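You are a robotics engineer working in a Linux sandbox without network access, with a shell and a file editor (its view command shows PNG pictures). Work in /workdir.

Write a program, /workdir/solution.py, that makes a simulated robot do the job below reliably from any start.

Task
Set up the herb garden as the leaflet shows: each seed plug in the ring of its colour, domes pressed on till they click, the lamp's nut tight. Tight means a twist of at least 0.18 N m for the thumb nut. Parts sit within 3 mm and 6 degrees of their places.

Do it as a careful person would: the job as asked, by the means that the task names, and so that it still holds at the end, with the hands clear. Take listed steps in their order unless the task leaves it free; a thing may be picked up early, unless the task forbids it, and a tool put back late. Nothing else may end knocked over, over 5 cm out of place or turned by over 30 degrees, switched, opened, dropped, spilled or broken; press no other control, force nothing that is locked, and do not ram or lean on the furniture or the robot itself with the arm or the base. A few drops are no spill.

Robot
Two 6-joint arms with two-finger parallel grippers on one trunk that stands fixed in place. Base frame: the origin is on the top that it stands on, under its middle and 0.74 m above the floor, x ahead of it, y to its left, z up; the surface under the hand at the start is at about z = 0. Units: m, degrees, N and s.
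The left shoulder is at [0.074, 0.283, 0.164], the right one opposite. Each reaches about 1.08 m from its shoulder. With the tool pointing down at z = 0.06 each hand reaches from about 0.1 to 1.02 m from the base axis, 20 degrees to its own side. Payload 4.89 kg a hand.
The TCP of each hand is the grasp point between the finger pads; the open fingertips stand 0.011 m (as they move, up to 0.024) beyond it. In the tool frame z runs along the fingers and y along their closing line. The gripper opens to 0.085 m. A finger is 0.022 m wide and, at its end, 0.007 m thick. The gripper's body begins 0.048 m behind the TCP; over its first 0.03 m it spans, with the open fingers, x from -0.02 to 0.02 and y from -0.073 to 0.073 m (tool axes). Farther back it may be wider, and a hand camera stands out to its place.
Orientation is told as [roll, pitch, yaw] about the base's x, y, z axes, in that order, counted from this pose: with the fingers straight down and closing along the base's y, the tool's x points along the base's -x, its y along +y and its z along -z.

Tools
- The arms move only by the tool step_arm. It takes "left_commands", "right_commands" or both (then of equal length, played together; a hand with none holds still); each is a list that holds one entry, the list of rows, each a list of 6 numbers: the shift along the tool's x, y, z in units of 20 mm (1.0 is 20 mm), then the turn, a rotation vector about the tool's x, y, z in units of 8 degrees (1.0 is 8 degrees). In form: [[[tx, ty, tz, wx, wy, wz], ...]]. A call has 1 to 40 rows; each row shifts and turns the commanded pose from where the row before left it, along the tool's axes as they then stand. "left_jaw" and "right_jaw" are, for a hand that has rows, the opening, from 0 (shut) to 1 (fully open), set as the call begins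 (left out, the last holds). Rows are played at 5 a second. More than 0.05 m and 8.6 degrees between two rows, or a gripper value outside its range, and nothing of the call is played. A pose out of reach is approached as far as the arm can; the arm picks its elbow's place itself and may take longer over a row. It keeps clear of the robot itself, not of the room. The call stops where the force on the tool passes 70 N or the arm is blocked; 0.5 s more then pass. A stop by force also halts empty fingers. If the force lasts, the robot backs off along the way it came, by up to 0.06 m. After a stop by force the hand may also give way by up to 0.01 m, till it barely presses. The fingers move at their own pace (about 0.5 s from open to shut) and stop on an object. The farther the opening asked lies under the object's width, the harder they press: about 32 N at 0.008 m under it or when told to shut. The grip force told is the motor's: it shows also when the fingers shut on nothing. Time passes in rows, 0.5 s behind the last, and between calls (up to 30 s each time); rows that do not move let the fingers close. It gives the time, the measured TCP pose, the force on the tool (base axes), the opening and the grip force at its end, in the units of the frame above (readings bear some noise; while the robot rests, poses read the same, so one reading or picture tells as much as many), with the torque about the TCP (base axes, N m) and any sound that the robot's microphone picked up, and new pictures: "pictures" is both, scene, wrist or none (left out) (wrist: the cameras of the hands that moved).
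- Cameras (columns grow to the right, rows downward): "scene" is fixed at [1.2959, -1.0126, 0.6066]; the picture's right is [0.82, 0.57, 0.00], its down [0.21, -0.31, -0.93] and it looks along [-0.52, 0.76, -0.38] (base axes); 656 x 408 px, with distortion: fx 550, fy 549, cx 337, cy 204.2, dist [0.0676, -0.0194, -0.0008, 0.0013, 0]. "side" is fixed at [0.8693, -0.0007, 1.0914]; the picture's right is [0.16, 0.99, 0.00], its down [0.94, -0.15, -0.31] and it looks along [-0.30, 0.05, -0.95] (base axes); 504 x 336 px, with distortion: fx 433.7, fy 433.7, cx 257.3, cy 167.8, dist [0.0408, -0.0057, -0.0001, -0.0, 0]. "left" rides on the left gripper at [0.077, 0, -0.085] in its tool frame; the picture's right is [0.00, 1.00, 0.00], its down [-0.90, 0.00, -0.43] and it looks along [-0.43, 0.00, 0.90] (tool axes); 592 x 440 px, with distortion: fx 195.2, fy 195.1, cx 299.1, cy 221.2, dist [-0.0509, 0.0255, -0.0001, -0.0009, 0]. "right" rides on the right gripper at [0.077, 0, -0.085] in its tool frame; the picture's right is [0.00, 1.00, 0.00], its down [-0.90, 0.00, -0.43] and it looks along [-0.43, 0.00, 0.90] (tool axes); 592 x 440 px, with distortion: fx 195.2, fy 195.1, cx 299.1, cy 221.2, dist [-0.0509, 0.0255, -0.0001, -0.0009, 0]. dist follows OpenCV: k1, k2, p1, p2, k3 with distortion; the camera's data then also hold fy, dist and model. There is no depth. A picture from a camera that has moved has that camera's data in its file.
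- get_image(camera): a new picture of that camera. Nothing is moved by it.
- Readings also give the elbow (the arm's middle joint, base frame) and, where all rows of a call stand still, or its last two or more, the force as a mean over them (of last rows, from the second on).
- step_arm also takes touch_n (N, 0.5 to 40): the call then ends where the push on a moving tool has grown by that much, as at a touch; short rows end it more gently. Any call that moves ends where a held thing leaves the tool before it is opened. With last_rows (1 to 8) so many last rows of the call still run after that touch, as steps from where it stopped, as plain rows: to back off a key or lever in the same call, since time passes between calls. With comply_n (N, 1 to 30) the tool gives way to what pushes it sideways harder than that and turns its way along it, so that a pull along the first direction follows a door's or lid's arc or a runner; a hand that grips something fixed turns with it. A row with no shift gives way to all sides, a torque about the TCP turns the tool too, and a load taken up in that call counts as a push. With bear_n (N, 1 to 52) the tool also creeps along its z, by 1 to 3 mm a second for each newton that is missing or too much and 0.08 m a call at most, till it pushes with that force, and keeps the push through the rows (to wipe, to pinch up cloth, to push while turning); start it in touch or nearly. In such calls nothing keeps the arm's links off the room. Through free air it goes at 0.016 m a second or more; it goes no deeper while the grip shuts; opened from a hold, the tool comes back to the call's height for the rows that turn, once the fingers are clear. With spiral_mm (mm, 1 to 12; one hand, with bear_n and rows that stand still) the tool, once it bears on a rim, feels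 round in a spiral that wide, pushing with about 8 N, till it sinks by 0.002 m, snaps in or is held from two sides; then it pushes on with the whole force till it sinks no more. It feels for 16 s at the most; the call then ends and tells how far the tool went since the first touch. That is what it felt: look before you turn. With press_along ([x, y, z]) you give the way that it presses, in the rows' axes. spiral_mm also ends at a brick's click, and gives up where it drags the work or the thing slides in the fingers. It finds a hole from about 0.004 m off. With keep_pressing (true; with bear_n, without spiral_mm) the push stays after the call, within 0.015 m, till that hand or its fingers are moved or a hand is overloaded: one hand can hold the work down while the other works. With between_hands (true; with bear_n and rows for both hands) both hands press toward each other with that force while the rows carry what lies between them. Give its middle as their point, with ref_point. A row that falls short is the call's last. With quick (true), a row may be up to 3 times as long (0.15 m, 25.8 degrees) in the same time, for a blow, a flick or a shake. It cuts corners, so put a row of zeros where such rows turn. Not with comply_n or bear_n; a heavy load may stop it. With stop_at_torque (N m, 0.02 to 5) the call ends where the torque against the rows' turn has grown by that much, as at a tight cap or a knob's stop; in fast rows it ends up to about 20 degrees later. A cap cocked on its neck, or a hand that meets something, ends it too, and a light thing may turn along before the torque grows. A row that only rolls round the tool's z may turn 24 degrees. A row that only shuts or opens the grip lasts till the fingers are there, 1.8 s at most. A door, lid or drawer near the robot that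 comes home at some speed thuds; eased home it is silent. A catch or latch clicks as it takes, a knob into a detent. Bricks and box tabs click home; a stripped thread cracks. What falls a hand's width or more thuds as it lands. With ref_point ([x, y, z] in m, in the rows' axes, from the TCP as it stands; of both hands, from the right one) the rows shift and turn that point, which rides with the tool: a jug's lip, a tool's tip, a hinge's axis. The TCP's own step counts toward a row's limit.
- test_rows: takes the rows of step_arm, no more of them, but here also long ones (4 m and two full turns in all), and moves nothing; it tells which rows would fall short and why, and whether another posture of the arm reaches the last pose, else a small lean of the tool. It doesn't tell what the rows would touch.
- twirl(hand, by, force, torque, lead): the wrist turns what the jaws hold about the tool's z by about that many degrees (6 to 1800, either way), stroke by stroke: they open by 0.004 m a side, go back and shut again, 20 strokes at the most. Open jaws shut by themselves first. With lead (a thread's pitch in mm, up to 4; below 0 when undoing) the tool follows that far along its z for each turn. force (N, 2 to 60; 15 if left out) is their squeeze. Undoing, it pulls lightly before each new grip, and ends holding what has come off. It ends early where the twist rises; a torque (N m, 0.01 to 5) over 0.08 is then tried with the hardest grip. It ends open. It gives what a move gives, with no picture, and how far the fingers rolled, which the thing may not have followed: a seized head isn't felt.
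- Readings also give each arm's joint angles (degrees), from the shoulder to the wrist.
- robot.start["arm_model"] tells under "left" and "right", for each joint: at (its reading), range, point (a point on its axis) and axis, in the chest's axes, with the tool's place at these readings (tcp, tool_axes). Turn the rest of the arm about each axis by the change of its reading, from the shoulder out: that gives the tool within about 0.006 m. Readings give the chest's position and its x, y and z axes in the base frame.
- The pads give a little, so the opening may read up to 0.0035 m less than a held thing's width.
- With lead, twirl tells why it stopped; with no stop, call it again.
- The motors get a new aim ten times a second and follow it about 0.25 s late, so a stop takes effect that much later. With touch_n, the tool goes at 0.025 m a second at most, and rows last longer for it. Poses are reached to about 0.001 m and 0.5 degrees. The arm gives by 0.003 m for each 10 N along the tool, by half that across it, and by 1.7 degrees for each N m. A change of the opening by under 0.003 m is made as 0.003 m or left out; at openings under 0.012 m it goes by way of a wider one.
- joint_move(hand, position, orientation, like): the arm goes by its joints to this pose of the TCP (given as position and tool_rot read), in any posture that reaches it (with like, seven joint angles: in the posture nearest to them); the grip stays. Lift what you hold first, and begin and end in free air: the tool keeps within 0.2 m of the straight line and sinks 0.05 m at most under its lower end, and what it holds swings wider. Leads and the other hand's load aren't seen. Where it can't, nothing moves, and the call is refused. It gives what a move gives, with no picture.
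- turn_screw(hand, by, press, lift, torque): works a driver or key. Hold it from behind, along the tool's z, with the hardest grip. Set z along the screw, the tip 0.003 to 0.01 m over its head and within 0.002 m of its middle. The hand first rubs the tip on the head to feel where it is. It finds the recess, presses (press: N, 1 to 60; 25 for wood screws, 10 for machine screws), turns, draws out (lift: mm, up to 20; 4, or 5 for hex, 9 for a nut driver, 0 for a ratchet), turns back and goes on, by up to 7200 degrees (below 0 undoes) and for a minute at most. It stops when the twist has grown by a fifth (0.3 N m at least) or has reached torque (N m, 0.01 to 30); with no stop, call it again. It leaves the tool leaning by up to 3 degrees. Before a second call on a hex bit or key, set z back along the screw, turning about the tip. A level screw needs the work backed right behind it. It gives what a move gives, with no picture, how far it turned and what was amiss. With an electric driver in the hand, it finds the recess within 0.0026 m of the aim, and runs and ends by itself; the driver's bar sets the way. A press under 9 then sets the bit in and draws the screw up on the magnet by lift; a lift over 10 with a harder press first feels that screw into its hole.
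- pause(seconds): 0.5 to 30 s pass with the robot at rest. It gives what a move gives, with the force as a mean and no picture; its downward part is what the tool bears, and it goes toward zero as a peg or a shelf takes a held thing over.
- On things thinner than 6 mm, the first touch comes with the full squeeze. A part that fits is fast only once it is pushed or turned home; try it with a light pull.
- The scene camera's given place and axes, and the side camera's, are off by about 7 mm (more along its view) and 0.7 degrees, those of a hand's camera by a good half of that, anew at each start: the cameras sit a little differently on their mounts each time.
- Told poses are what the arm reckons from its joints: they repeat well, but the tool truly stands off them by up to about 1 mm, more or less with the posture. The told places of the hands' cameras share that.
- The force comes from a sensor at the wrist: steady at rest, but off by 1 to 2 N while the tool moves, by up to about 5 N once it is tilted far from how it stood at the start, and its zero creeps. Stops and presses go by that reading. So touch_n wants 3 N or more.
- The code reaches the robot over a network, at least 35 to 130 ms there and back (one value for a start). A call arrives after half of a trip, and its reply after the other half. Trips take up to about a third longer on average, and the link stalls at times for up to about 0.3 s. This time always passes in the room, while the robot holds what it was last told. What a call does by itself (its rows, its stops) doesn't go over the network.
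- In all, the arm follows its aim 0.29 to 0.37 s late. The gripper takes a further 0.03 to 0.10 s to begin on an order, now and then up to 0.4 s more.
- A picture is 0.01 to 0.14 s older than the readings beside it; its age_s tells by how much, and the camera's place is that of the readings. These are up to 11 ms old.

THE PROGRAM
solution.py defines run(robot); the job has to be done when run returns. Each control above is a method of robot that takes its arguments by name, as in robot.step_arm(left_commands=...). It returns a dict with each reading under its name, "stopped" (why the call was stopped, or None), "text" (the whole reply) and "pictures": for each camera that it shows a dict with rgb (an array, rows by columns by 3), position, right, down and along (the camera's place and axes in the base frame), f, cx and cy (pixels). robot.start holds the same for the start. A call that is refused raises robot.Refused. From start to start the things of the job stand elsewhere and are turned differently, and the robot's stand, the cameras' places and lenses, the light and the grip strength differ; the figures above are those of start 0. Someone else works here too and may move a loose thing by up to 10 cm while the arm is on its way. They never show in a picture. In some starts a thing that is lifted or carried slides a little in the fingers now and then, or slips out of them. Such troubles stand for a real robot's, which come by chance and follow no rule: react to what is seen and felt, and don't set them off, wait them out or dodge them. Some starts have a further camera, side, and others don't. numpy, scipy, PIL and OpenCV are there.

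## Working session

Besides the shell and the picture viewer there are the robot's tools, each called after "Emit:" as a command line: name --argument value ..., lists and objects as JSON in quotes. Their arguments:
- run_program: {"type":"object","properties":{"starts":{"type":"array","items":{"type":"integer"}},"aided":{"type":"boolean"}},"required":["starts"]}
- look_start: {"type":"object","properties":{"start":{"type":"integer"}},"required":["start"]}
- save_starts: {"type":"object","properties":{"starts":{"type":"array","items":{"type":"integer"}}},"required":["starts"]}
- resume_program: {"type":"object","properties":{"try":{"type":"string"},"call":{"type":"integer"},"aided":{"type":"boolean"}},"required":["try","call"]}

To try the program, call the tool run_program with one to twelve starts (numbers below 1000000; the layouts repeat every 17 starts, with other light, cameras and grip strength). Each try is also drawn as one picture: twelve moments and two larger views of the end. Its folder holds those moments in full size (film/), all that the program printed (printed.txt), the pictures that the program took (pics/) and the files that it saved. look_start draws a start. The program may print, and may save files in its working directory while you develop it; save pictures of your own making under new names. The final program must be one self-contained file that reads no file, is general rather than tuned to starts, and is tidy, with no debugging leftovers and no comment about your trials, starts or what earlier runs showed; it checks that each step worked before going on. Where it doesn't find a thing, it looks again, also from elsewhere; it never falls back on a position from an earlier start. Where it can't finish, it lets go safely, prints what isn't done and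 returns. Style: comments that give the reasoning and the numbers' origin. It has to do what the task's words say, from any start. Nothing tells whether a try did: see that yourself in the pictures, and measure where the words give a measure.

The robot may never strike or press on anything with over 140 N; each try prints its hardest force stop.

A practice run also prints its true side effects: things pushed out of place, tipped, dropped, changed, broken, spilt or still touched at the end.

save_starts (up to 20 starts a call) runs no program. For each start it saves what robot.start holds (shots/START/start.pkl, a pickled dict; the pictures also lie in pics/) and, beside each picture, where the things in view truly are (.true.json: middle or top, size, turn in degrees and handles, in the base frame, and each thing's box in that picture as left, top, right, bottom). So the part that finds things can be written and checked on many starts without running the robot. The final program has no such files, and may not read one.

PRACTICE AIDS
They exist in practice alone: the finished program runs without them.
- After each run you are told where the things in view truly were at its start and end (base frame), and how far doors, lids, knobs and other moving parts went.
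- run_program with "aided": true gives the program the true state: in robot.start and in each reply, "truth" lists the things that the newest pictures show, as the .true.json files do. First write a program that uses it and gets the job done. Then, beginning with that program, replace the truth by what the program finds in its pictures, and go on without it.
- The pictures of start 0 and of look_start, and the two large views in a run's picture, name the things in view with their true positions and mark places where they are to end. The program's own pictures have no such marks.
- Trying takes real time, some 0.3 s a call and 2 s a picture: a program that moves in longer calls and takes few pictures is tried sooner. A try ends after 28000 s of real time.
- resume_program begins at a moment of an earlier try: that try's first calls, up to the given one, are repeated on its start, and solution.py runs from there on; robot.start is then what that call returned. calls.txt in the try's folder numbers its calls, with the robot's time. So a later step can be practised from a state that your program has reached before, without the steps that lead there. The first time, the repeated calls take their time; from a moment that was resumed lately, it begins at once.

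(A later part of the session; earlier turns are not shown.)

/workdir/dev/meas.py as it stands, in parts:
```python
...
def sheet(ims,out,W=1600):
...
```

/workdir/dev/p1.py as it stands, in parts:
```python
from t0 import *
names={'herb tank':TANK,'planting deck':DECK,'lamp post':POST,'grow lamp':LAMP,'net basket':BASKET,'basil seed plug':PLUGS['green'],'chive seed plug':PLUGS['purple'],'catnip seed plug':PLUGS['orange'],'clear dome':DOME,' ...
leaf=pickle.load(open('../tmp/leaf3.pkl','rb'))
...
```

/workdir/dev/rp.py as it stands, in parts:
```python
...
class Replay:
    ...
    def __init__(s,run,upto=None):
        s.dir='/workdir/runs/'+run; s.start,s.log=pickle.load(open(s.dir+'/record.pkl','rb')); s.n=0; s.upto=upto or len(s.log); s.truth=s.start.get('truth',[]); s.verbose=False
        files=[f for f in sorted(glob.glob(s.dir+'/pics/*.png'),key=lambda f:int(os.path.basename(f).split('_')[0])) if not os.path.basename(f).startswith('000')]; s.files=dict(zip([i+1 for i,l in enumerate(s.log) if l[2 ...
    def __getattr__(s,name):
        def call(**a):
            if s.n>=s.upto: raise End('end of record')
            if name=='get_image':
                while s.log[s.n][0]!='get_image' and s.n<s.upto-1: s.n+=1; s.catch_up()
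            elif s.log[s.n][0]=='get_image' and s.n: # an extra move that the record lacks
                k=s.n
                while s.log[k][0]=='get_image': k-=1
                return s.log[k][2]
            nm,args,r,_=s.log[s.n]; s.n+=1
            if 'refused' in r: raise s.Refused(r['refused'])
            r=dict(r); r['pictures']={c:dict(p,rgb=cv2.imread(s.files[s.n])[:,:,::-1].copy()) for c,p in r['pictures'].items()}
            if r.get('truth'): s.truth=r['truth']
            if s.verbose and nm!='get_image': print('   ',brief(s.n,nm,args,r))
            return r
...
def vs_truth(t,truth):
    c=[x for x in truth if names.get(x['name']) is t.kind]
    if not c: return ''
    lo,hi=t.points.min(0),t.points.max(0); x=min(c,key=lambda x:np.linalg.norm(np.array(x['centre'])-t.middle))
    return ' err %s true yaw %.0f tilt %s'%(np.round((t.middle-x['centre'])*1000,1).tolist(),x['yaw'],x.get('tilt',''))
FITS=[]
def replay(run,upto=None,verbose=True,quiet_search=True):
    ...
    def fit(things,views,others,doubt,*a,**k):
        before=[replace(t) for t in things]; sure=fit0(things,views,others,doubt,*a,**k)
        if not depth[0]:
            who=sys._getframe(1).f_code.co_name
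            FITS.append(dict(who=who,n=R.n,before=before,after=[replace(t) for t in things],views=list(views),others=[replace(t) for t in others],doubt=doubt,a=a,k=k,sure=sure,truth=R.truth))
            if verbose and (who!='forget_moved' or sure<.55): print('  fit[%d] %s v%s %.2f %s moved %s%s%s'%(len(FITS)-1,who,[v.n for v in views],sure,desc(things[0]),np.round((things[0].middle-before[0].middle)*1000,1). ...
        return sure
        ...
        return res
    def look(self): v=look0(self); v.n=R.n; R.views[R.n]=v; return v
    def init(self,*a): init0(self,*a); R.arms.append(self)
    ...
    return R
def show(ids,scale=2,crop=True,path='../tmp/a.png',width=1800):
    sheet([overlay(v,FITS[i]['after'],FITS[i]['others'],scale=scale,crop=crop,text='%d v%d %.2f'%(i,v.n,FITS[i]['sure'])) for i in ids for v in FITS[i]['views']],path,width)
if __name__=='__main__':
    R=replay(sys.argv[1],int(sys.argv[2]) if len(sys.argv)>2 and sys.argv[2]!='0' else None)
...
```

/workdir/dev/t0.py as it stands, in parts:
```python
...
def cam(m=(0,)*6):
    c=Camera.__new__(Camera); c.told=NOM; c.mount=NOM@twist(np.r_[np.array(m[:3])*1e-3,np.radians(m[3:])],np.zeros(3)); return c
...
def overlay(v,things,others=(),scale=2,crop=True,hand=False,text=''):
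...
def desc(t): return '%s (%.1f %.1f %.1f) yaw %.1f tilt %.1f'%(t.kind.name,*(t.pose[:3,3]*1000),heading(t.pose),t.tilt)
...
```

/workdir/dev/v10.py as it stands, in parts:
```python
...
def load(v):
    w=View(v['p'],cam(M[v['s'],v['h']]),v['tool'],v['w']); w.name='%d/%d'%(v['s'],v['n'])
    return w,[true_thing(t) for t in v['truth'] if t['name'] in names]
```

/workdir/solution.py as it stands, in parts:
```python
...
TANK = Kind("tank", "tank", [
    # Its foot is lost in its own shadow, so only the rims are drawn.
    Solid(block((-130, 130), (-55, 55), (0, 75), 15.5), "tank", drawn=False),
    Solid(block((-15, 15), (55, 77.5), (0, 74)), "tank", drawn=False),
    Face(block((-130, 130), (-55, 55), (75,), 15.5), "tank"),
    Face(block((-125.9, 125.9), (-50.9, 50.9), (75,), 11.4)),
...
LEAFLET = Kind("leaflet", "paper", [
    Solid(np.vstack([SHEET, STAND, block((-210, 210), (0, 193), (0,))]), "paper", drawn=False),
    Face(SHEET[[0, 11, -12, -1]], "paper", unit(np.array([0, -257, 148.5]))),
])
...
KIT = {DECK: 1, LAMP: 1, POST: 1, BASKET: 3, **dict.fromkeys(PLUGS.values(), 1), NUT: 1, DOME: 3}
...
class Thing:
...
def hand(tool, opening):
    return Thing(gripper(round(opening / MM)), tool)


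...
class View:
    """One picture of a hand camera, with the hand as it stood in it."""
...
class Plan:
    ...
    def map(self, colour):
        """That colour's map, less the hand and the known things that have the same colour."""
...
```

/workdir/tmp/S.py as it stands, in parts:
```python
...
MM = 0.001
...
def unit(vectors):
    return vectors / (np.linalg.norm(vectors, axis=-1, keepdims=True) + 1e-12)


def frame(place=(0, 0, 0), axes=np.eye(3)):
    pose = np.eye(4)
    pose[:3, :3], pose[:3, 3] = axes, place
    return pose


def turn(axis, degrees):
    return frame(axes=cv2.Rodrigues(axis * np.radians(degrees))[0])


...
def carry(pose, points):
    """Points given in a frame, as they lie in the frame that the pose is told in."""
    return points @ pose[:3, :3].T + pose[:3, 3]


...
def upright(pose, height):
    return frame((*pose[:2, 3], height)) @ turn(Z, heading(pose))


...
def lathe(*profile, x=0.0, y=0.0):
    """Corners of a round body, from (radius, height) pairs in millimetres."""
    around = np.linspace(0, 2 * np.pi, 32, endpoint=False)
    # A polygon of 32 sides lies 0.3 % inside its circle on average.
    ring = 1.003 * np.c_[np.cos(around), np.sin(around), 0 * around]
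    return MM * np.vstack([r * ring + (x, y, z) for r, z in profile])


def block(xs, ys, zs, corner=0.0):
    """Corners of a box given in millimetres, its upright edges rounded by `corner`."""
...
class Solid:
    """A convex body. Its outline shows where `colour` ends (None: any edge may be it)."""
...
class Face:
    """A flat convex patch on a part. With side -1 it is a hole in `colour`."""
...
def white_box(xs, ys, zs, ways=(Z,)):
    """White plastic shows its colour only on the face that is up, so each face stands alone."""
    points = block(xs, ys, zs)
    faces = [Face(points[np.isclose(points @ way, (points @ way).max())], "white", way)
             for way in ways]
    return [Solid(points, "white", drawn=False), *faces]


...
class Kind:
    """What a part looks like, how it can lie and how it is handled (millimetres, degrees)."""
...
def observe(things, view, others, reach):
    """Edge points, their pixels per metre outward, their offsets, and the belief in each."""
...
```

```bash
cd /workdir/dev; cat ../tmp/o2.txt | grep -v Done; python3 rp.py 013_start5 > ../tmp/o5.txt 2>&1; grep -n "Done: post" -A32 ../tmp/o5.txt | cut -c1-200
```

```text
The green basket has to be tried again: the basket was not where it had been seen.
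['leaflet (288.1 25.6 0.0) yaw 92.2 tilt 0.0', 'lamp (364.1 214.5 4.2) yaw 86.7 tilt 0.3', 'post (489.2 94.0 22.2) yaw 176.6 tilt 90.8', 'nut (571.5 302.8 5.2) yaw -0.3 tilt 0.0'] tank (457.0 -102.7 0.0) yaw -32.6 tilt 0.0
right tilt 60 pick noIK
      seat 0 L69/74 g30(leaflet) j[33, 30, 73, 76, 102, 158]
      seat 180 L107/115 g30(leaflet) j[19, 3, 124, 151, 72, -35]
right tilt 48 pick noIK
      seat 0 L44/48 g30(leaflet) j[34, 38, 62, 61, 105, 162]
      seat 180 L97/104 g30(leaflet) j[15, 4, 132, 169, 63, -34]
right tilt 36 pick noIK
      seat 0 L13/15 g30(leaflet) j[35, 47, 50, 46, 108, 167]
      seat 180 L80/92 g30(leaflet) j[11, 9, 138, 191, 54, -32]
left tilt 60 pick L-16/-16 g0(lamp) j[-22, 24, 129, 114, 38, 46]
      seat 0 L46/53 g30(leaflet) j[23, 20, 94, 109, 60, -101]
      seat 180 L80/87 g30(leaflet) j[46, 28, 82, 102, 119, 106]
left tilt 48 pick L-8/-8 g1(lamp) j[-18, 19, 131, 126, 46, 59]
      seat 0 L34/42 g30(leaflet) j[19, 21, 96, 105, 49, -108]
      seat 180 L79/86 g30(leaflet) j[50, 32, 79, 95, 130, 113]
left tilt 36 pick L4/4 g3(lamp) j[-14, 15, 131, 134, 55, 69]
      seat 0 L22/31 g30(leaflet) j[16, 24, 96, 97, 39, -118]
      seat 180 L75/82 g30(leaflet) j[53, 36, 75, 86, 139, 122]
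x
513:Done: post.
514-    #260 t=603 step_ l rows 26 {'left_jaw': 0.515} -> p [540.4, 226.5, 112.2] rot [-0.1, -0.2, -0.7] F [-0.2, -0.4, -0.3] w 44.0 g 0  
515-  fit[364] measure v[261] 1.00 lamp (433.6 228.5 1.3) yaw 89.3 tilt 1.3 moved [0.3, 1.1, -0.2] err [0.4, 1.2, -3.1] true yaw 90 tilt 0
516-    #262 t=606 step_ l rows 11 {} -> p [462.2, 229.0, 61.4] rot [-0.2, -1.0, -1.0] F [0.4, -0.5, 0.2] w 44.0 g 0  
517-  fit[366] measure v[261, 263] 0.62 lamp (433.8 227.9 1.2) yaw 89.3 tilt 1.8 moved [0.0, -0.6, 0.3] err [0.5, 0.5, -2.8] true yaw 90 tilt 0
518-  fit[367] measure v[261, 263] 0.29 lamp (433.4 228.0 0.0) yaw 89.3 tilt 0.0 moved [-0.4, 0.1, 0.0] err [0.5, 0.6, -5.0] true yaw 90 tilt 0
519-    #264 t=610 step_ l rows 13 {'left_jaw': 1.0} -> p [504.8, 187.2, 239.3] rot [0.2, 0.0, -0.4] F [0.1, -0.3, -0.4] w 85.2 g 0  
520-    #266 t=612 step_ l rows 7 {'left_jaw': 1.0} -> p [504.9, 267.7, 239.2] rot [0.1, -0.1, -0.4] F [-0.1, -0.8, -0.3] w 85.2 g 0  
521-  search v267 ['lamp (432.8 226.9 1.8) yaw 89.2 tilt 0.2']
522-  fit[370] take_stock v[265, 267] 0.98 lamp (433.1 227.0 2.0) yaw 89.3 tilt 0.4 moved [0.3, 0.2, 0.2] err [0.3, -0.3, -3.1] true yaw 90 tilt 0
523-The lamp has to be tried again: the lamp does not look as it should.
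524-    #268 t=616 step_ l rows 10 {'left_jaw': 0.515} -> p [539.4, 226.2, 112.9] rot [-0.2, 0.3, -0.9] F [-0.2, -0.3, -0.1] w 44.0 g 0  
525-  fit[372] measure v[269] 1.00 lamp (433.8 228.0 1.3) yaw 89.3 tilt 1.2 moved [0.4, 1.0, 0.0] err [0.7, 0.7, -3.1] true yaw 90 tilt 0
526-    #270 t=618 step_ l rows 8 {} -> p [462.1, 228.9, 61.9] rot [-0.3, -1.0, -0.9] F [-0.3, -0.6, 0.2] w 44.0 g 0  
527-  fit[374] measure v[269, 271] 0.76 lamp (433.8 227.6 1.6) yaw 89.3 tilt 1.1 moved [-0.0, -0.4, 0.2] err [0.6, 0.3, -2.8] true yaw 90 tilt 0
528-  fit[375] measure v[269, 271] 0.36 lamp (433.6 227.6 0.0) yaw 89.3 tilt 0.0 moved [-0.1, -0.0, 0.0] err [0.8, 0.2, -5.0] true yaw 90 tilt 0
529-    #272 t=620 step_ l rows 3 {} -> p [462.7, 227.1, 57.9] rot [0.1, 0.1, -0.9] F [0.1, -0.4, 0.5] w 44.0 g 0  
530-    #273 t=622 step_ l rows 10 {'touch_n': 4} -> p [462.8, 227.2, 33.6] rot [0.1, 0.1, -0.9] F [0.1, 0.3, 0.1] w 44.0 g 0  
531-    #274 t=624 step_ l rows 4 {'left_jaw': 0.0} -> p [462.7, 227.2, 33.7] rot [0.1, 0.0, -0.9] F [-0.3, -0.1, 0.5] w 30.8 g 35  
532-    #275 t=631 step_ l rows 29 {} -> p [523.1, -193.3, 310.0] rot [-0.1, 0.1, -83.9] F [0.2, 0.0, -0.6] w 30.8 g 35  
533-  fit[376] trial v[276] 0.58 lamp (520.5 -164.6 278.1) yaw 5.8 tilt 0.8 moved [0.4, -0.5, 1.3] err [1.7, -0.8, -3.4] true yaw 6 tilt 0
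534-  fit[377] trial v[276] 0.39 lamp (519.9 -169.2 270.9) yaw 6.5 tilt 11.3 moved [-0.3, -0.2, -0.3] err [1.1, -1.8, -4.3] true yaw 6 tilt 0
535-  fit[378] trial v[276] 0.50 lamp (519.9 -168.5 272.0) yaw 6.4 tilt 9.2 moved [-0.2, -0.3, -0.0] err [1.2, -1.8, -4.2] true yaw 6 tilt 0
536-  fit[379] trial v[276] 0.50 lamp (519.6 -166.5 272.2) yaw 6.3 tilt 6.8 moved [-0.5, 0.6, -0.9] err [0.9, -0.6, -5.2] true yaw 6 tilt 0
537-  fit[380] trial v[276] 0.52 lamp (520.0 -166.1 273.6) yaw 6.1 tilt 5.1 moved [-0.2, 0.3, -0.3] err [1.2, -0.7, -4.7] true yaw 6 tilt 0
538-  fit[381] trial v[276] 0.40 lamp (520.4 -165.3 275.1) yaw 5.8 tilt 3.3 moved [0.2, 0.4, 0.4] err [1.5, -0.4, -4.1] true yaw 6 tilt 0
539-  fit[382] trial v[276] 0.52 lamp (520.6 -165.1 276.6) yaw 5.8 tilt 1.7 moved [0.4, -0.1, 1.1] err [1.7, -0.7, -3.5] true yaw 6 tilt 0
540-  fit[383] trial v[276] 0.64 lamp (520.5 -163.9 278.9) yaw 5.8 tilt 2.7 moved [0.4, -0.4, 1.2] err [1.7, -0.5, -3.6] true yaw 6 tilt 0
541-  fit[384] trial v[276] 0.63 lamp (520.4 -163.1 279.3) yaw 5.7 tilt 4.5 moved [0.4, -0.2, 0.7] err [1.6, -0.1, -4.1] true yaw 6 tilt 0
542-  fit[385] trial v[276] 0.61 lamp (520.3 -162.3 279.7) yaw 5.8 tilt 6.1 moved [0.4, 0.1, 0.3] err [1.6, 0.4, -4.7] true yaw 6 tilt 0
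543-  fit[386] trial v[276] 0.64 lamp (520.3 -161.5 280.1) yaw 5.7 tilt 7.8 moved [0.3, 0.3, -0.3] err [1.5, 0.9, -5.3] true yaw 6 tilt 0
544-  fit[387] trial v[276] 0.62 lamp (520.1 -160.8 280.5) yaw 5.7 tilt 9.4 moved [0.3, 0.6, -0.8] err [1.5, 1.4, -5.8] true yaw 6 tilt 0
545-  fit[388] trial v[276] 0.38 lamp (520.0 -160.7 282.3) yaw 5.8 tilt 11.9 moved [0.3, 0.0, -0.3] err [1.4, 1.1, -5.4] true yaw 6 tilt 0
```

```bash
cd /workdir/dev; diff <(cat ../src/[0-9]_*.py) <(head -n $(cat ../src/[0-9]_*.py | wc -l) ../runs/013_start0/solution.py) && echo same
cat > cache.py <<'E'
"""replay a run once and store its fits as fits.pkl"""
from rp import *
import rp
run=sys.argv[1]; R=replay(run,verbose=False)
T=lambda ts:[(t.kind.name,t.pose) for t in ts]
out=[dict(who=f['who'],n=f['n'],before=T(f['before']),after=T(f['after']),others=T(f['others']),views=[(v.n,v.hand.pose,v.opening_,v.camera.mount) for v in f['views']],doubt=f['doubt'],a=f['a'],sure=f['sure']) for f in FITS]
pickle.dump(out,open(R.dir+'/fits.pkl','wb'))
E
sed -i 's/v=look0(self); v.n=R.n;/v=look0(self); v.n=R.n; v.opening_=self.opening;/' rp.py
cat > fs.py <<'E'
"""the stored fits of a run.  fs.py RUN [from to] [show ids] [scale]"""
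from rp import *
KINDS={k.name:k for k in (TANK,LEAFLET,*KIT)}
class Run:
    def __init__(s,run):
        s.R=Replay(run); s.fits=pickle.load(open(s.R.dir+'/fits.pkl','rb')); s.cache={}
    def view(s,spec):
        n,tool,op,mount=spec
        if n not in s.cache:
            p=list(s.R.log[n-1][2]['pictures'].values())[0]; c=cam(); c.mount=mount
            v=View(dict(p,rgb=cv2.imread(s.R.files[n])[:,:,::-1].copy()),c,tool,op); v.n=n; s.cache[n]=v
            if len(s.cache)>40: s.cache.pop(next(iter(s.cache)))
        return s.cache[n]
    def things(s,ts): return [Thing(KINDS[k],p.copy()) for k,p in ts]
    def truth(s,n): return s.R.log[n-1][2].get('truth',[])
    def line(s,i):
        f=s.fits[i]; t=s.things(f['after'])[0]; b=s.things(f['before'])[0]
        return 'fit[%d] %s v%s %.2f %s moved %s%s'%(i,f['who'],[v[0] for v in f['views']],f['sure'],desc(t),np.round((t.middle-b.middle)*1000,1).tolist(),vs_truth(t,s.truth(f['views'][-1][0])))
    def show(s,ids,scale=2,crop=True,path='../tmp/a.png'):
        sheet([overlay(s.view(v),s.things(s.fits[i]['after']),s.things(s.fits[i]['others']),scale=scale,crop=crop,text='%d v%d %.2f'%(i,v[0],s.fits[i]['sure'])) for i in ids for v in s.fits[i]['views']],path,1800)
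if __name__=='__main__':
    r=Run(sys.argv[1]); a,b=int(sys.argv[2]),int(sys.argv[3])
    for n in range(a,min(b,len(r.R.log))+1):
        if r.R.log[n-1][0]!='get_image':
            from lg import brief as br
            print(br(n,*r.R.log[n-1][:3]).replace(', ',',')[:200])
        F=[i for i,f in enumerate(r.fits) if f['n']==n]
        tr=[i for i in F if r.fits[i]['who']=='trial']
        keep=set(tr[:1]+sorted(tr,key=lambda i:-r.fits[i]['sure'])[:1])
        for i in F:
            f=r.fits[i]
            if (f['who']=='forget_moved' and f['sure']>.55) or (f['who']=='trial' and i not in keep): continue
            print('    ',r.line(i))
    if len(sys.argv)>4: r.show(list(map(int,sys.argv[4].split(','))),float(sys.argv[5]) if len(sys.argv)>5 else 2,crop=len(sys.argv)<=6)
E
export OMP_NUM_THREADS=1 OPENBLAS_NUM_THREADS=1; time (for s in 0 1 4 5 13 12 2 3; do echo 013_start$s; done | xargs -P2 -n1 python3 cache.py 2>&1 | grep -v Done | head -20)
```

```text
same
The herb garden is set up.
The herb garden is set up.
The herb garden is set up.
The lamp has to be tried again: the lamp does not look as it should.
The herb garden is set up.
Looking from elsewhere: the right arm can't get there.
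Looking from elsewhere: the right arm can't get there.
The post has to be tried again: the post can't be taken as it lies.
The post has to be tried again: the post can't be taken as it lies.
The post has to be tried again: the post can't be taken as it lies.
The post has to be tried again: the post can't be taken as it lies.
The post has to be tried again: the post can't be taken as it lies.
The post has to be tried again: the post can't be taken as it lies.
Gave up: the post could not be fitted.
Not done: post, lamp, thumb nut.
The herb garden is set up.
The post has to be tried again: the post can't be taken as it lies.
The post has to be tried again: the post can't be taken as it lies.
The post has to be tried again: the post can't be taken as it lies.
The post has to be tried again: the post can't be taken as it lies.
real	7m19.935s
user	13m23.049s
sys	0m6.835s
```

```bash
cd /workdir/dev; cat > q3.py <<'E'
from fs import *
import collections
for s in (0,1,4,5,13,12,2,3):
    r=Run('013_start%d'%s); D=collections.defaultdict(list)
    for i,f in enumerate(r.fits):
        k=f['after'][0][0].split()[-1]; D[(f['who'],k)].append(i)
    if s==0: 
        ids=D['measure','lamp']+D['trial','lamp'][:1]+D['sits','lamp']+D['seat','post']+D['seat','lamp']; print(ids)
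        for i in ids: print(r.line(i))
        r.show([D['measure','lamp'][1],D['trial','lamp'][0],D['trial','lamp'][-1]]+D['sits','lamp']+D['seat','lamp'][-1:],2)
    print(s)
    for who in('measure','sits','follow_garden','seat'):
        print('   ',who,' '.join('%s:%s'%(k,','.join('%d'%(r.fits[i]['sure']*100) for i in v if who not in('measure',) or len(r.fits[i]['views'])>1)) for (w,k),v in D.items() if w==who))
E
python3 q3.py
```

```text
[517, 519, 520, 521, 578, 574, 577, 586, 589]
fit[517] measure v[265] 1.00 lamp (434.1 305.8 0.0) yaw 88.7 tilt 1.7 moved [0.3, -0.5, -0.5] err [-0.2, 0.1, -4.1] true yaw 89 tilt 0
fit[519] measure v[265, 267] 0.74 lamp (434.1 305.6 0.1) yaw 88.7 tilt 1.9 moved [0.0, -0.2, 0.2] err [-0.2, -0.1, -3.8] true yaw 89 tilt 0
fit[520] measure v[265, 267] 0.46 lamp (433.6 305.5 0.0) yaw 88.7 tilt 0.0 moved [-0.5, -0.1, 0.0] err [-0.3, -0.2, -5.0] true yaw 89 tilt 0
fit[521] trial v[274] 0.47 lamp (518.8 -95.7 276.0) yaw 7.1 tilt 0.9 moved [-0.2, 0.3, 0.4] err [-0.3, 0.2, -3.5] true yaw 7 tilt 3
fit[578] sits v[283] 0.81 lamp (509.0 -19.4 216.7) yaw 6.5 tilt 6.7 moved [0.3, -0.7, -1.0] err [-0.3, 1.2, 1.0] true yaw 7 tilt 4
fit[574] seat v[274] 0.84 post (508.7 -18.7 24.9) yaw 6.6 tilt 0.3 moved [0.2, -0.4, -0.0] err [-0.0, 0.9, -0.6] true yaw 7 tilt 0
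fit[577] seat v[274, 276] 0.00 post (509.2 -19.0 24.9) yaw 6.5 tilt 0.4 moved [0.1, -1.0, 0.0] err [0.0, 0.3, -0.6] true yaw 7 tilt 0
fit[586] seat v[292] 0.99 lamp (509.3 -19.2 217.1) yaw 6.7 tilt 7.3 moved [0.4, -0.2, -0.0] err [0.1, 1.4, 1.0] true yaw 7 tilt 4
fit[589] seat v[292, 294] 0.76 lamp (509.1 -19.2 217.4) yaw 6.7 tilt 7.9 moved [1.1, -0.4, -0.0] err [-0.1, 1.2, 1.0] true yaw 7 tilt 4
0
    measure deck:94,90 basket:92,82,79,79,82,79 plug:97,98,96,98,98,98 dome:66,67,73,71,60,58 post:95 lamp:73,46 nut:99,99
    sits deck:98 basket:73,75,78 plug:100,97,100 dome:96,95,96 post:95 lamp:81 nut:89
    follow_garden tank:92,87,76,81,78,76,67,77,80,79,77,81,77,78,71,64,77,54,77,60,78,79,67,69,76,64
    seat tank:92,87,74,68 deck:92,66,91,75,84,94 basket:100,0,100,0,100,0,100,90,100,88,100,89 post:84,0 lamp:98,75
1
    measure deck:84,85 basket:82,57,78,52,82,65 plug:99,96,91,91,99,97 dome:77,76,76,74,75,76 post:97 lamp:71,36 nut:93,93
    sits deck:96 basket:76,79,81 plug:100,98,100 dome:90,95,92 post:96 lamp:93 nut:100
    follow_garden tank:93,78,78,95,86,94,89,96,74,82,76,81,84,77,88,78,73,68,80,55,68,64,65,69,71,69
    seat tank:93,78,91,75 deck:91,85,91,82,84,90 basket:96,92,100,0,100,0,100,51,100,77,100,88 post:95,0 lamp:94,81
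4
    measure deck:94,93 basket:91,72,87,72,89,71 plug:96,95,98,98,95,96 dome:62,62,81,79,71,70 post:95 lamp:70,32 nut:88,88
    sits deck:90 basket:71,73,76 plug:99,99,98 dome:93,96,96 post:94 lamp:90 nut:98
    follow_garden tank:96,93,76,90,83,89,70,94,77,82,80,85,82,86,83,82,72,64,55,50,64,58,59,65,73,68
    seat tank:96,92,75,41 deck:91,89,92,83,76,84 basket:100,0,100,0,100,0,100,86,100,92,100,92 post:100,0 lamp:97,89
5
    measure deck:96,91 basket:93,81,88,76,90,78 plug:90,89,92,89,94,93 dome:76,72,81,80,80,72 post:95 lamp:61,29,75,36 nut:87,89
    sits deck:97 basket:77,68,75 plug:100,99,100 dome:96,96,96 post:94 lamp:87 nut:97
    follow_garden tank:93,90,79,89,79,97,68,96,80,76,75,79,80,82,81,70,74,63,75,57,69,69,58,63,70,65
    seat tank:94,41,52,54 deck:90,64,92,74,84,95 basket:100,0,100,0,100,96,100,92,100,90,100,94 post:91,0 lamp:92,80
13
    measure deck:96,95 basket:83,66,91,76,100,100 plug:91,95,90,91,94,95 dome:76,74,69,64,79,78 post:97 lamp:66,35 nut:97,97
    sits deck:93 basket:71,70,73 plug:100,98,100 dome:97,95,93 post:84 lamp:86 nut:91
    follow_garden tank:99,91,90,95,92,94,80,94,75,88,77,89,76,86,94,78,87,66,86,73,80,79,65,67,64,63
    seat tank:99,25,91,87 deck:90,96,90,91,94,94 basket:100,0,100,53,100,0,100,92,100,83,100,92 post:95,0 lamp:99,84
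12
    measure deck:94,94 basket:90,76,99,100,88,87 plug:98,99,97,99,98,99 dome:72,70,80,44,71,71
    sits deck:97 basket:77,72,79 plug:99,99,100 dome:97,91,85
    follow_garden tank:96,90,71,85,77,72,89,86,77,80,75,82,80,81,68,65,70,65,68,61
    seat tank:96,88 deck:90,64,96,93,97,95 basket:100,0,100,0,100,92,100,91,100,74,62,59
2
    measure deck:96,95 basket:89,74,88,69,92,61 plug:99,93,97,93,99,95 dome:76,74,78,80,78,75
    sits deck:93 basket:70,72,72 plug:100,99,100 dome:98,96,95
    follow_garden tank:96,100,91,91,94,93,87,94,81,81,82,94,87,89,90,79,87,73,91,73
    seat tank:96,94 deck:91,96,93,94,84,97 basket:100,0,100,0,100,0,100,91,100,85,100,92
3
    measure deck:96,93 basket:92,81,87,79,91,82 plug:96,96,95,97,98,98 dome:80,70,73,67,74,70
    sits deck:95 basket:72,72,74 plug:99,98,100 dome:94,96,96
    follow_garden tank:92,87,82,92,85,87,75,90,76,80,76,80,81,82,85,83,83,77,81,71
    seat tank:92,45 deck:93,97,90,93,81,96 basket:100,0,100,0,100,0,100,92,100,85,100,96
```

View /workdir/tmp/a.png

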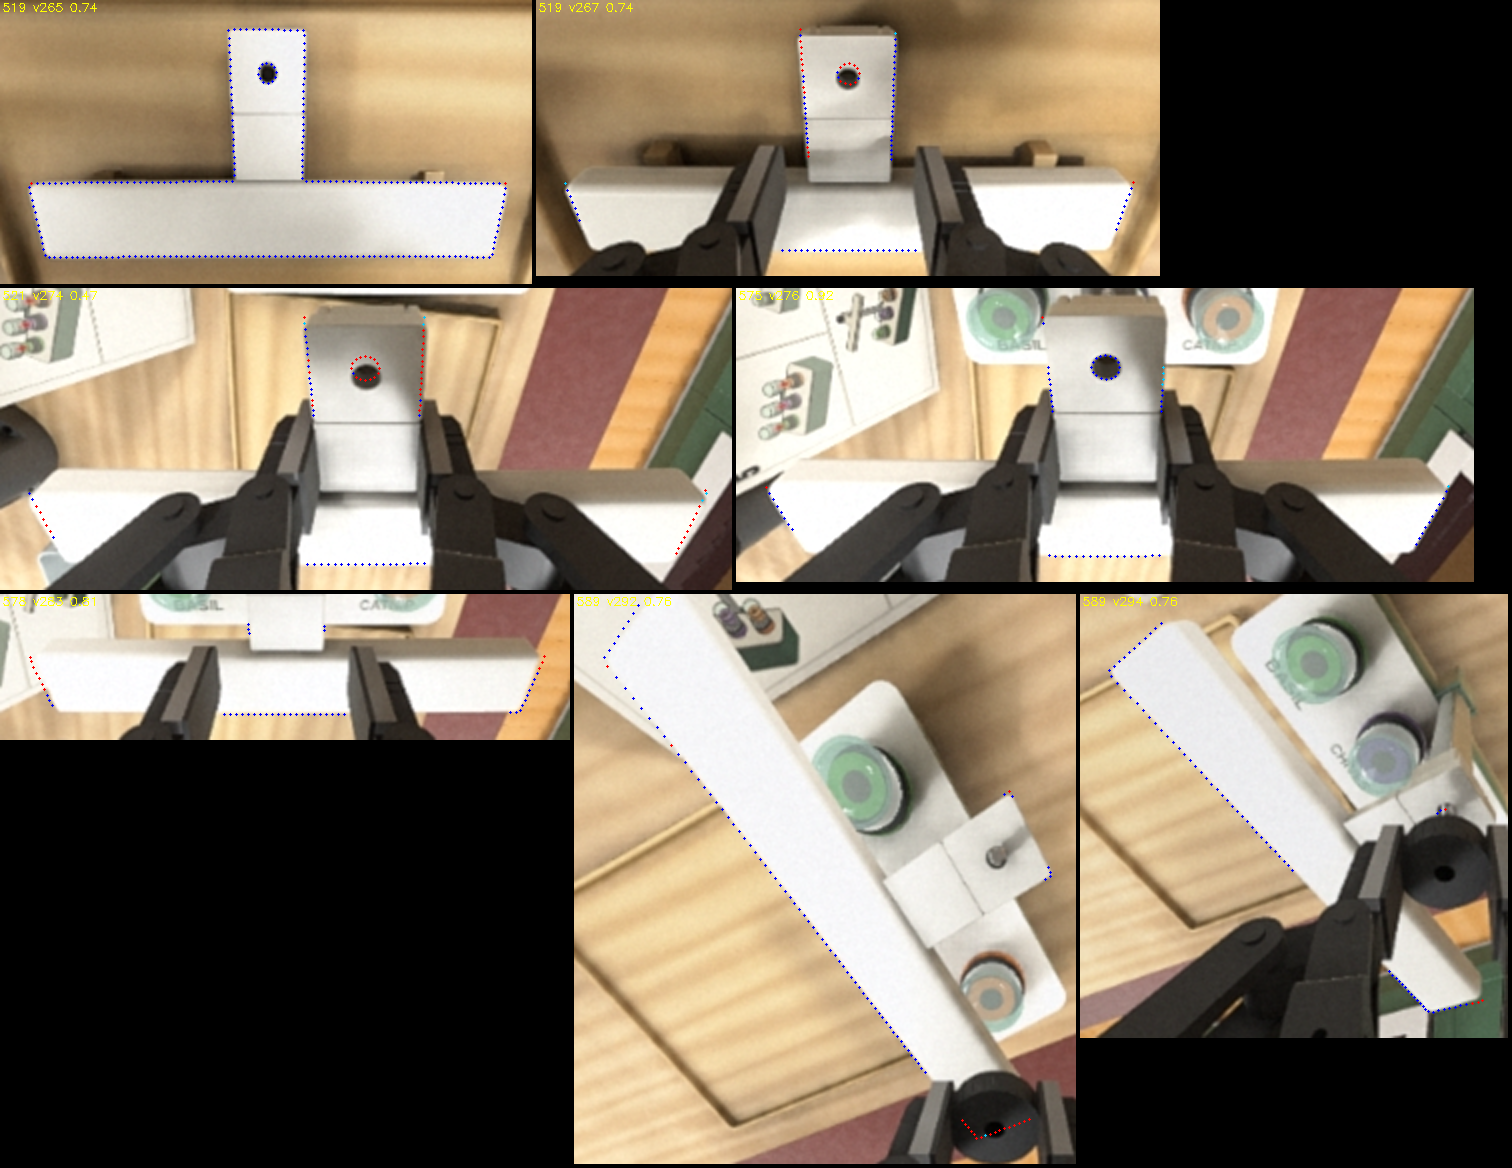

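```bash
cd /workdir/dev; cat > q4.py <<'E'
from fs import *
from scipy.optimize import least_squares
def kind(p):
    a,y0,y1,h,b,y2,k,r=p
    return Kind("lamp","white",[*white_box((-a,a),(y0,y1),(12,h)),*white_box((-b,b),(y1,y2),(16,k)),Solid(block((-15.4,15.4),(-11.4,11.4),(0,16)),drawn=False),Face(lathe((r,k)),"white",side=-1)])
cases=[]
for s in (0,1,4,5,13):
    r=Run('013_start%d'%s); V={}
    for f in r.fits:
        if f['after'][0][0]=='lamp' and f['who'] in('take_stock','measure') and abs(f['after'][0][1][2,3])<.01 and f['sure']>.5:
            for v in f['views']: V[v[0]]=v
            last=f
    t=[t for t in r.truth(last['n']) if t['name']=='grow lamp'][0]; pose=upright(last['after'][0][1],.005)
    cases.append(dict(pose=pose,views=[r.view(v) for v in V.values()],t=t)); print(s,list(V),t)
p=np.array([109.5,-77.6,-43.2,27,15.4,15.3,25,3.7])
def edges(p,pose,v,reach):
    K=kind(p); P,pull,off,bel=observe([Thing(K,pose)],v,[],reach); m=bel==1; P,pull,off=P[m],pull[m],off[m]
    Q=P+pull/ (pull**2).sum(1)[:,None]*off[:,None]; L=carry(np.linalg.inv(pose),P)*1000; a,y0,y1,h,b,y2,k,r=p
    cls=np.where(np.hypot(L[:,0],L[:,1])<r+.5,0,np.where(abs(abs(L[:,0])-a)<.01,1,np.where(abs(L[:,1]-y0)<.01,2,np.where(abs(abs(L[:,0])-b)<.01,4,np.where(abs(L[:,1]-y2)<.01,5,3)))))
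    return unit(Q-v.eye),cls
def res(x,data):
    a,y0,y1,h,b,y2,k,r=x[:8]; out=[]
    for ci,v,rays,cls in data:
        pose=cases[ci]['pose']@frame((*x[8+3*ci:10+3*ci]*MM,0))@turn(Z,x[10+3*ci]); inv=np.linalg.inv(pose); e=carry(inv,v.eye)*1000; d=rays@inv[:3,:3].T
        z=np.where((cls>=1)&(cls<=3),h,k); t=(z-e[2])/d[:,2]; L=e+t[:,None]*d
        rr=np.choose(cls,[np.hypot(L[:,0],L[:,1])-r,abs(L[:,0])-a,L[:,1]-y0,L[:,1]-y1,abs(L[:,0])-b,L[:,1]-y2]); out.append(rr*v.f/t)
    return out
for reach in (7,5,3,3,2):
    data=[(ci,v,*edges(p,c['pose'],v,reach)) for ci,c in enumerate(cases) for v in c['views']]
    x=least_squares(lambda x:np.concatenate(res(x,data)),np.r_[p,np.zeros(3*len(cases))],loss='soft_l1',f_scale=.5).x; R=res(x,data); p=x[:8]
    for ci,c in enumerate(cases): c['pose']=c['pose']@frame((*x[8+3*ci:10+3*ci]*MM,0))@turn(Z,x[10+3*ci])
    print(p.round(2))
for (ci,v,rays,cls),rr in zip(data,R): print(ci,v.n,'dist %.0f'%(np.linalg.norm(v.eye-cases[ci]['pose'][:3,3])*1000),[round(np.median(rr[cls==k]),1) if (cls==k).any() else None for k in range(6)])
for c in cases: print(((Thing(kind(p),c['pose']).middle-c['t']['centre'])*1000).round(1))
sheet([overlay(v,[Thing(kind(p),c['pose'])],scale=2.5) for c in cases[:2] for v in c['views']],'../tmp/a.png',1800)
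E
python3 q4.py | sed 's/np.float64//g'
```

```text
0 [32, 34, 265, 267] {'name': 'grow lamp', 'centre': [0.465, 0.305, 0.019], 'size': [0.22, 0.093, 0.028], 'yaw': 89.0, 'tilt': 0, 'foot_top_z': [0.005, 0.033]}
1 [32, 34, 265, 267] {'name': 'grow lamp', 'centre': [0.459, 0.196, 0.019], 'size': [0.22, 0.093, 0.028], 'yaw': 91.0, 'tilt': 0, 'foot_top_z': [0.005, 0.033]}
4 [33, 35, 256, 258] {'name': 'grow lamp', 'centre': [0.462, 0.236, 0.019], 'size': [0.22, 0.093, 0.028], 'yaw': 88.0, 'tilt': 0, 'foot_top_z': [0.005, 0.033]}
5 [32, 34, 261, 263, 265, 267, 269, 271] {'name': 'grow lamp', 'centre': [0.464, 0.227, 0.019], 'size': [0.22, 0.093, 0.028], 'yaw': 90.0, 'tilt': 0, 'foot_top_z': [0.005, 0.033]}
13 [32, 34, 255, 257] {'name': 'grow lamp', 'centre': [0.391, 0.271, 0.019], 'size': [0.22, 0.093, 0.028], 'yaw': 93.0, 'tilt': 0, 'foot_top_z': [0.005, 0.033]}
[109.36 -77.15 -42.19  26.71  15.59  15.15  23.66   3.42]
[109.36 -77.18 -42.19  26.68  15.59  15.15  23.58   3.39]
[109.36 -77.18 -42.19  26.68  15.59  15.15  23.58   3.39]
[109.36 -77.18 -42.19  26.68  15.59  15.15  23.58   3.39]
[109.36 -77.18 -42.18  26.68  15.59  15.14  23.6    3.39]
0 32 dist 344 [(-0.3), (0.3), (-0.1), (0.0), (0.2), (-0.0)]
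0 34 dist 324 [(-0.3), (-0.3), (0.0), (-0.2), (0.0), (0.1)]
0 265 dist 212 [(-0.1), (-0.3), (-0.1), (0.1), (-0.1), (-0.2)]
0 267 dist 151 [(0.3), (-0.6), (0.4), None, (-0.2), (-0.9)]
1 32 dist 317 [(-0.2), (0.1), (0.2), (0.4), (0.0), (0.4)]
1 34 dist 333 [(-0.1), (0.0), (-0.1), (-0.3), (-0.0), (0.0)]
1 265 dist 190 [(0.1), (0.1), (-0.0), (0.1), (-0.2), (0.1)]
1 267 dist 144 [(0.5), (0.5), (-0.8), None, (0.0), (-1.5)]
2 33 dist 327 [(-0.4), (0.3), (0.1), (0.3), (0.3), (0.4)]
2 35 dist 326 [(-0.3), (0.3), (-0.3), (-0.2), (0.3), (0.0)]
2 256 dist 194 [(-0.3), (0.2), (-0.1), (0.4), (0.0), (0.2)]
2 258 dist 150 [(0.1), (0.3), (-0.8), None, (0.0), None]
3 32 dist 328 [(-0.2), (-0.1), (-0.2), (-0.3), (0.1), (-0.3)]
3 34 dist 332 [(-0.4), (0.0), (0.6), (0.4), (-0.0), (0.7)]
3 261 dist 199 [(0.0), (-0.5), (0.1), (0.0), (-0.2), (0.1)]
3 263 dist 152 [(0.3), (-0.7), (0.1), None, (-0.1), None]
3 265 dist 326 [(-0.3), (-0.2), (-0.2), (0.0), (0.4), (-0.2)]
3 267 dist 326 [(-0.3), (-0.3), (0.3), (0.2), (0.1), (0.3)]
3 269 dist 200 [(-0.0), (-0.3), (-0.2), (-0.3), (-0.1), (-0.2)]
3 271 dist 152 [(0.2), (-0.5), (0.3), (-1.2), (-0.1), None]
4 32 dist 338 [(-0.0), (0.5), (0.2), (-0.3), (-0.1), (0.2)]
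4 34 dist 333 [(-0.1), (-0.6), (-0.7), (-1.0), (-0.1), (-0.3)]
4 255 dist 206 [(-0.0), (-0.2), (0.2), (0.4), (-0.2), (0.0)]
4 257 dist 148 [(0.3), (0.1), (-0.3), None, (-0.2), None]
[-0.4  0.  -0.7]
[ 0.5 -0.4 -0.7]
[-0.5  0.2 -0.7]
[ 0.6  0.2 -0.7]
[ 0.3 -0.3 -0.7]
```

```bash
cd /workdir/dev; cat > q5.py <<'E'
from fs import *
import collections
D=collections.defaultdict(list)
for run in sys.argv[1:]:
    r=Run(run); prev=None
    for i,f in enumerate(r.fits):
        t=r.things(f['after'])[0]; who=f['who']
        if who=='measure': who+='1' if len(f['views'])==1 else ('2snap' if f['doubt'][2]<1e-5 else '2')
        if who=='trial' and prev==('trial',f['n']): continue
        prev=(f['who'],f['n'])
        if who=='seat': who+=str(len(f['views']))
        if who in('forget_moved','take_stock','calibrate','find_leaflet'): continue
        c=[x for x in r.truth(f['views'][-1][0]) if names.get(x['name']) is t.kind]
        if not c: continue
        x=min(c,key=lambda x:np.linalg.norm(np.array(x['centre'])-t.middle)); e=(t.middle-x['centre'])*1000
        D[t.kind.name.split()[-1],who].append([*e,f['sure']*100,t.tilt-x.get('tilt',0)])
for k in sorted(D):
    a=np.array(D[k]); print('%-8s %-14s n%3d mean %s sd %s maxxy %.1f sure %.0f min %.0f tilt %.1f'%(*k,len(a),a[:,:3].mean(0).round(1),a[:,:3].std(0).round(1),np.hypot(a[:,0],a[:,1]).max(),a[:,3].mean(),a[:,3].min(),a[:,4].mean()))
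E
python3 q5.py 013_start{0,1,2,3,4,5,12,13}; python3 - <<'E'
import sys; sys.path.insert(0,'/workdir/dev')
from fs import *
r=Run('013_start1'); ids=[i for i,f in enumerate(r.fits) if f['who']=='measure' and f['after'][0][0]=='basket'][1:3]+[i for i,f in enumerate(r.fits) if f['who']=='sits' and f['after'][0][0]=='basket'][:1]+[i for i,f in enumerate(r.fits) if f['who']=='trial' and f['after'][0][0]=='basket'][:1]+[i for i,f in enumerate(r.fits) if f['who']=='measure' and f['after'][0][0]=='dome'][2:3]+[i for i,f in enumerate(r.fits) if f['who']=='trial' and f['after'][0][0]=='dome'][:1]
for i in ids: print(r.line(i))
r.show(ids,4)
E
```

```text
basket   measure1       n 25 mean [ 0.1 -0.3 -1.2] sd [0.5 0.7 1.1] maxxy 2.0 sure 99 min 85 tilt 0.4
basket   measure2       n 24 mean [-0.2 -0.1  0.6] sd [0.4 0.5 0.7] maxxy 1.4 sure 89 min 78 tilt 1.4
basket   measure2snap   n 24 mean [ 0.2 -0.2 -0.5] sd [0.5 0.6 0. ] maxxy 1.9 sure 76 min 52 tilt 0.0
basket   seat1          n 48 mean [ 0.3  0.1 -0.4] sd [0.7 0.7 0.5] maxxy 3.3 sure 99 min 62 tilt 0.0
basket   seat2          n 48 mean [ 0.1  0.2 -0.4] sd [0.6 0.6 0.5] maxxy 1.9 sure 50 min 0 tilt 0.0
basket   sits           n 24 mean [ 0.4  0.2 -0.4] sd [0.5 0.4 0.5] maxxy 1.8 sure 75 min 69 tilt 0.0
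basket   trial          n 48 mean [0.2 0.  0.3] sd [0.5 0.3 0.5] maxxy 2.1 sure 89 min 79 tilt 0.4
deck     measure1       n  8 mean [ 0.4 -0.1 -0.4] sd [0.6 0.9 0.7] maxxy 2.0 sure 98 min 96 tilt 0.2
deck     measure2       n  8 mean [ 0.3 -0.  -0.4] sd [0.5 0.8 0.7] maxxy 1.8 sure 94 min 85 tilt 0.4
deck     measure2snap   n  8 mean [ 0.3  0.  -0.5] sd [0.6 0.7 0. ] maxxy 1.8 sure 92 min 86 tilt 0.0
deck     seat1          n 24 mean [ 0.3 -0.  -0.3] sd [0.5 0.9 0.5] maxxy 2.9 sure 90 min 77 tilt 0.2
deck     seat2          n 24 mean [ 0.2  0.  -0.3] sd [0.5 0.6 0.5] maxxy 1.8 sure 87 min 64 tilt 0.2
deck     sits           n  8 mean [ 0.3 -0.1 -0.3] sd [0.4 0.5 0.5] maxxy 1.1 sure 95 min 91 tilt 0.2
deck     trial          n 16 mean [ 0.3 -0.1  0.1] sd [0.5 0.6 0.6] maxxy 1.2 sure 91 min 83 tilt 0.1
dome     measure1       n 24 mean [ 0.3 -0.2 -0.1] sd [0.5 0.7 0.5] maxxy 1.9 sure 99 min 72 tilt 0.2
dome     measure2       n 24 mean [ 0.3 -0.1 -0.9] sd [0.5 0.6 0.7] maxxy 1.4 sure 75 min 61 tilt 1.0
dome     measure2snap   n 24 mean [ 0.2 -0.1 -0.4] sd [0.5 0.7 1. ] maxxy 1.7 sure 71 min 44 tilt 0.0
dome     sits           n 24 mean [ 0.2  0.  -0.1] sd [0.6 0.4 0.5] maxxy 1.7 sure 95 min 86 tilt 0.0
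dome     trial          n 48 mean [-0.1  0.  -0.8] sd [0.7 0.6 0.8] maxxy 3.1 sure 84 min 20 tilt 0.0
lamp     measure1       n  6 mean [ 0.1  0.2 -3.4] sd [0.4 0.7 0.4] maxxy 1.2 sure 100 min 99 tilt 1.6
lamp     measure2       n  6 mean [ 0.2  0.1 -3.1] sd [0.4 0.4 0.4] maxxy 0.7 sure 70 min 62 tilt 1.9
lamp     measure2snap   n  6 mean [ 0.2  0.1 -5. ] sd [0.5 0.4 0. ] maxxy 0.8 sure 36 min 29 tilt 0.0
lamp     seat1          n  5 mean [0.5 0.5 0.9] sd [0.7 1.1 0.2] maxxy 2.8 sure 96 min 92 tilt 3.0
lamp     seat2          n  5 mean [0.5 0.4 0.9] sd [0.7 1.2 0.2] maxxy 2.6 sure 83 min 76 tilt 2.4
lamp     sits           n  5 mean [0.3 0.2 0.9] sd [0.4 1.3 0.2] maxxy 2.0 sure 88 min 81 tilt 1.9
lamp     trial          n 10 mean [ 0.5  0.  -3.2] sd [0.6 0.5 0.8] maxxy 1.9 sure 57 min 25 tilt -1.0
nut      measure1       n  5 mean [ 0.4  0.6 -0.6] sd [0.6 0.8 0.9] maxxy 2.5 sure 100 min 100 tilt 0.1
nut      measure2       n  5 mean [ 0.4  0.6 -0.1] sd [0.6 0.5 0.4] maxxy 2.0 sure 93 min 88 tilt 0.6
nut      measure2snap   n  5 mean [ 0.3  0.6 -0. ] sd [0.5 0.4 0. ] maxxy 1.8 sure 94 min 89 tilt 0.0
nut      sits           n  5 mean [-0.1  0.8  2.4] sd [0.6 0.6 0.4] maxxy 2.1 sure 95 min 90 tilt -1.0
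nut      trial          n 10 mean [ 0.9 -0.2  0.1] sd [0.5 0.4 0.6] maxxy 2.1 sure 100 min 99 tilt 0.2
plug     measure1       n 24 mean [ 0.4  0.3 -1.7] sd [0.7 0.6 0.7] maxxy 2.8 sure 100 min 100 tilt 0.5
plug     measure2       n 24 mean [ 0.5  0.2 -0.1] sd [0.7 0.3 0.7] maxxy 2.3 sure 96 min 90 tilt 0.7
plug     measure2snap   n 24 mean [0.4 0.4 0. ] sd [0.6 0.4 0. ] maxxy 2.3 sure 96 min 89 tilt 0.0
plug     sits           n 24 mean [ 0.6 -0.  -0.2] sd [0.6 0.4 0.5] maxxy 2.6 sure 100 min 98 tilt 0.1
plug     trial          n 48 mean [0.4 0.2 0.1] sd [0.8 0.4 0.5] maxxy 2.7 sure 91 min 86 tilt 0.2
post     measure1       n  5 mean [ 0.2  0.7 -1.2] sd [0.6 0.4 0.6] maxxy 1.5 sure 97 min 95 tilt 0.7
post     measure2       n  5 mean [ 0.1  0.7 -0.4] sd [0.6 0.6 0.9] maxxy 1.4 sure 96 min 95 tilt 0.2
post     seat1          n  5 mean [ 0.3 -0.2 -0.6] sd [0.7 0.6 0.1] maxxy 1.7 sure 93 min 84 tilt 0.3
post     seat2          n  5 mean [ 0.3 -0.3 -0.6] sd [0.5 0.5 0.1] maxxy 1.8 sure 0 min 0 tilt 0.2
post     sits           n  5 mean [ 0.  -0.3 -0.6] sd [0.5 0.6 0.1] maxxy 1.3 sure 93 min 85 tilt 0.2
post     trial          n 10 mean [ 0.6 -0.3  0.7] sd [0.6 0.5 0.4] maxxy 2.4 sure 87 min 79 tilt 0.2
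tank     follow_garden  n190 mean [ 0.5  0.2 -0.5] sd [0.6 0.6 0. ] maxxy 3.0 sure 79 min 51 tilt 0.0
tank     seat1          n 13 mean [ 0.4  0.1 -0.5] sd [0.7 0.4 0. ] maxxy 2.1 sure 88 min 52 tilt 0.1
tank     seat2          n 13 mean [ 0.4  0.2 -0.5] sd [0.7 0.5 0. ] maxxy 1.8 sure 68 min 25 tilt 0.0
fit[64] measure v[67, 69] 0.82 basket (544.0 -415.5 7.2) yaw -0.5 tilt 1.6 moved [-0.3, 0.4, 2.0] err [-0.3, -1.0, 1.7] true yaw 96 tilt 0
fit[65] measure v[67, 69] 0.58 basket (545.2 -416.3 5.0) yaw -0.7 tilt 0.0 moved [1.1, -0.9, 0.0] err [0.2, -1.3, -0.5] true yaw 96 tilt 0
fit[123] sits v[84] 0.76 basket (608.3 -126.0 44.4) yaw 31.5 tilt 0.0 moved [-0.0, -0.1, -0.1] err [1.3, 0.0, -0.1] true yaw 127 tilt 0
fit[66] trial v[74] 0.88 basket (681.6 -102.5 115.6) yaw 31.5 tilt 1.0 moved [0.3, -0.3, 0.9] err [2.1, -0.3, 1.1] true yaw 128 tilt 0
fit[265] measure v[180, 182] 0.76 dome (620.8 -408.3 5.0) yaw -0.5 tilt 0.0 moved [-0.4, -0.6, 0.0] err [0.8, -1.3, -0.1] true yaw 96 tilt 0
fit[266] trial v[188] 0.72 dome (678.9 -103.9 144.0) yaw 31.5 tilt 0.3 moved [0.3, -0.3, 0.2] err [0.8, -1.0, -0.1] true yaw 128 tilt 0
```

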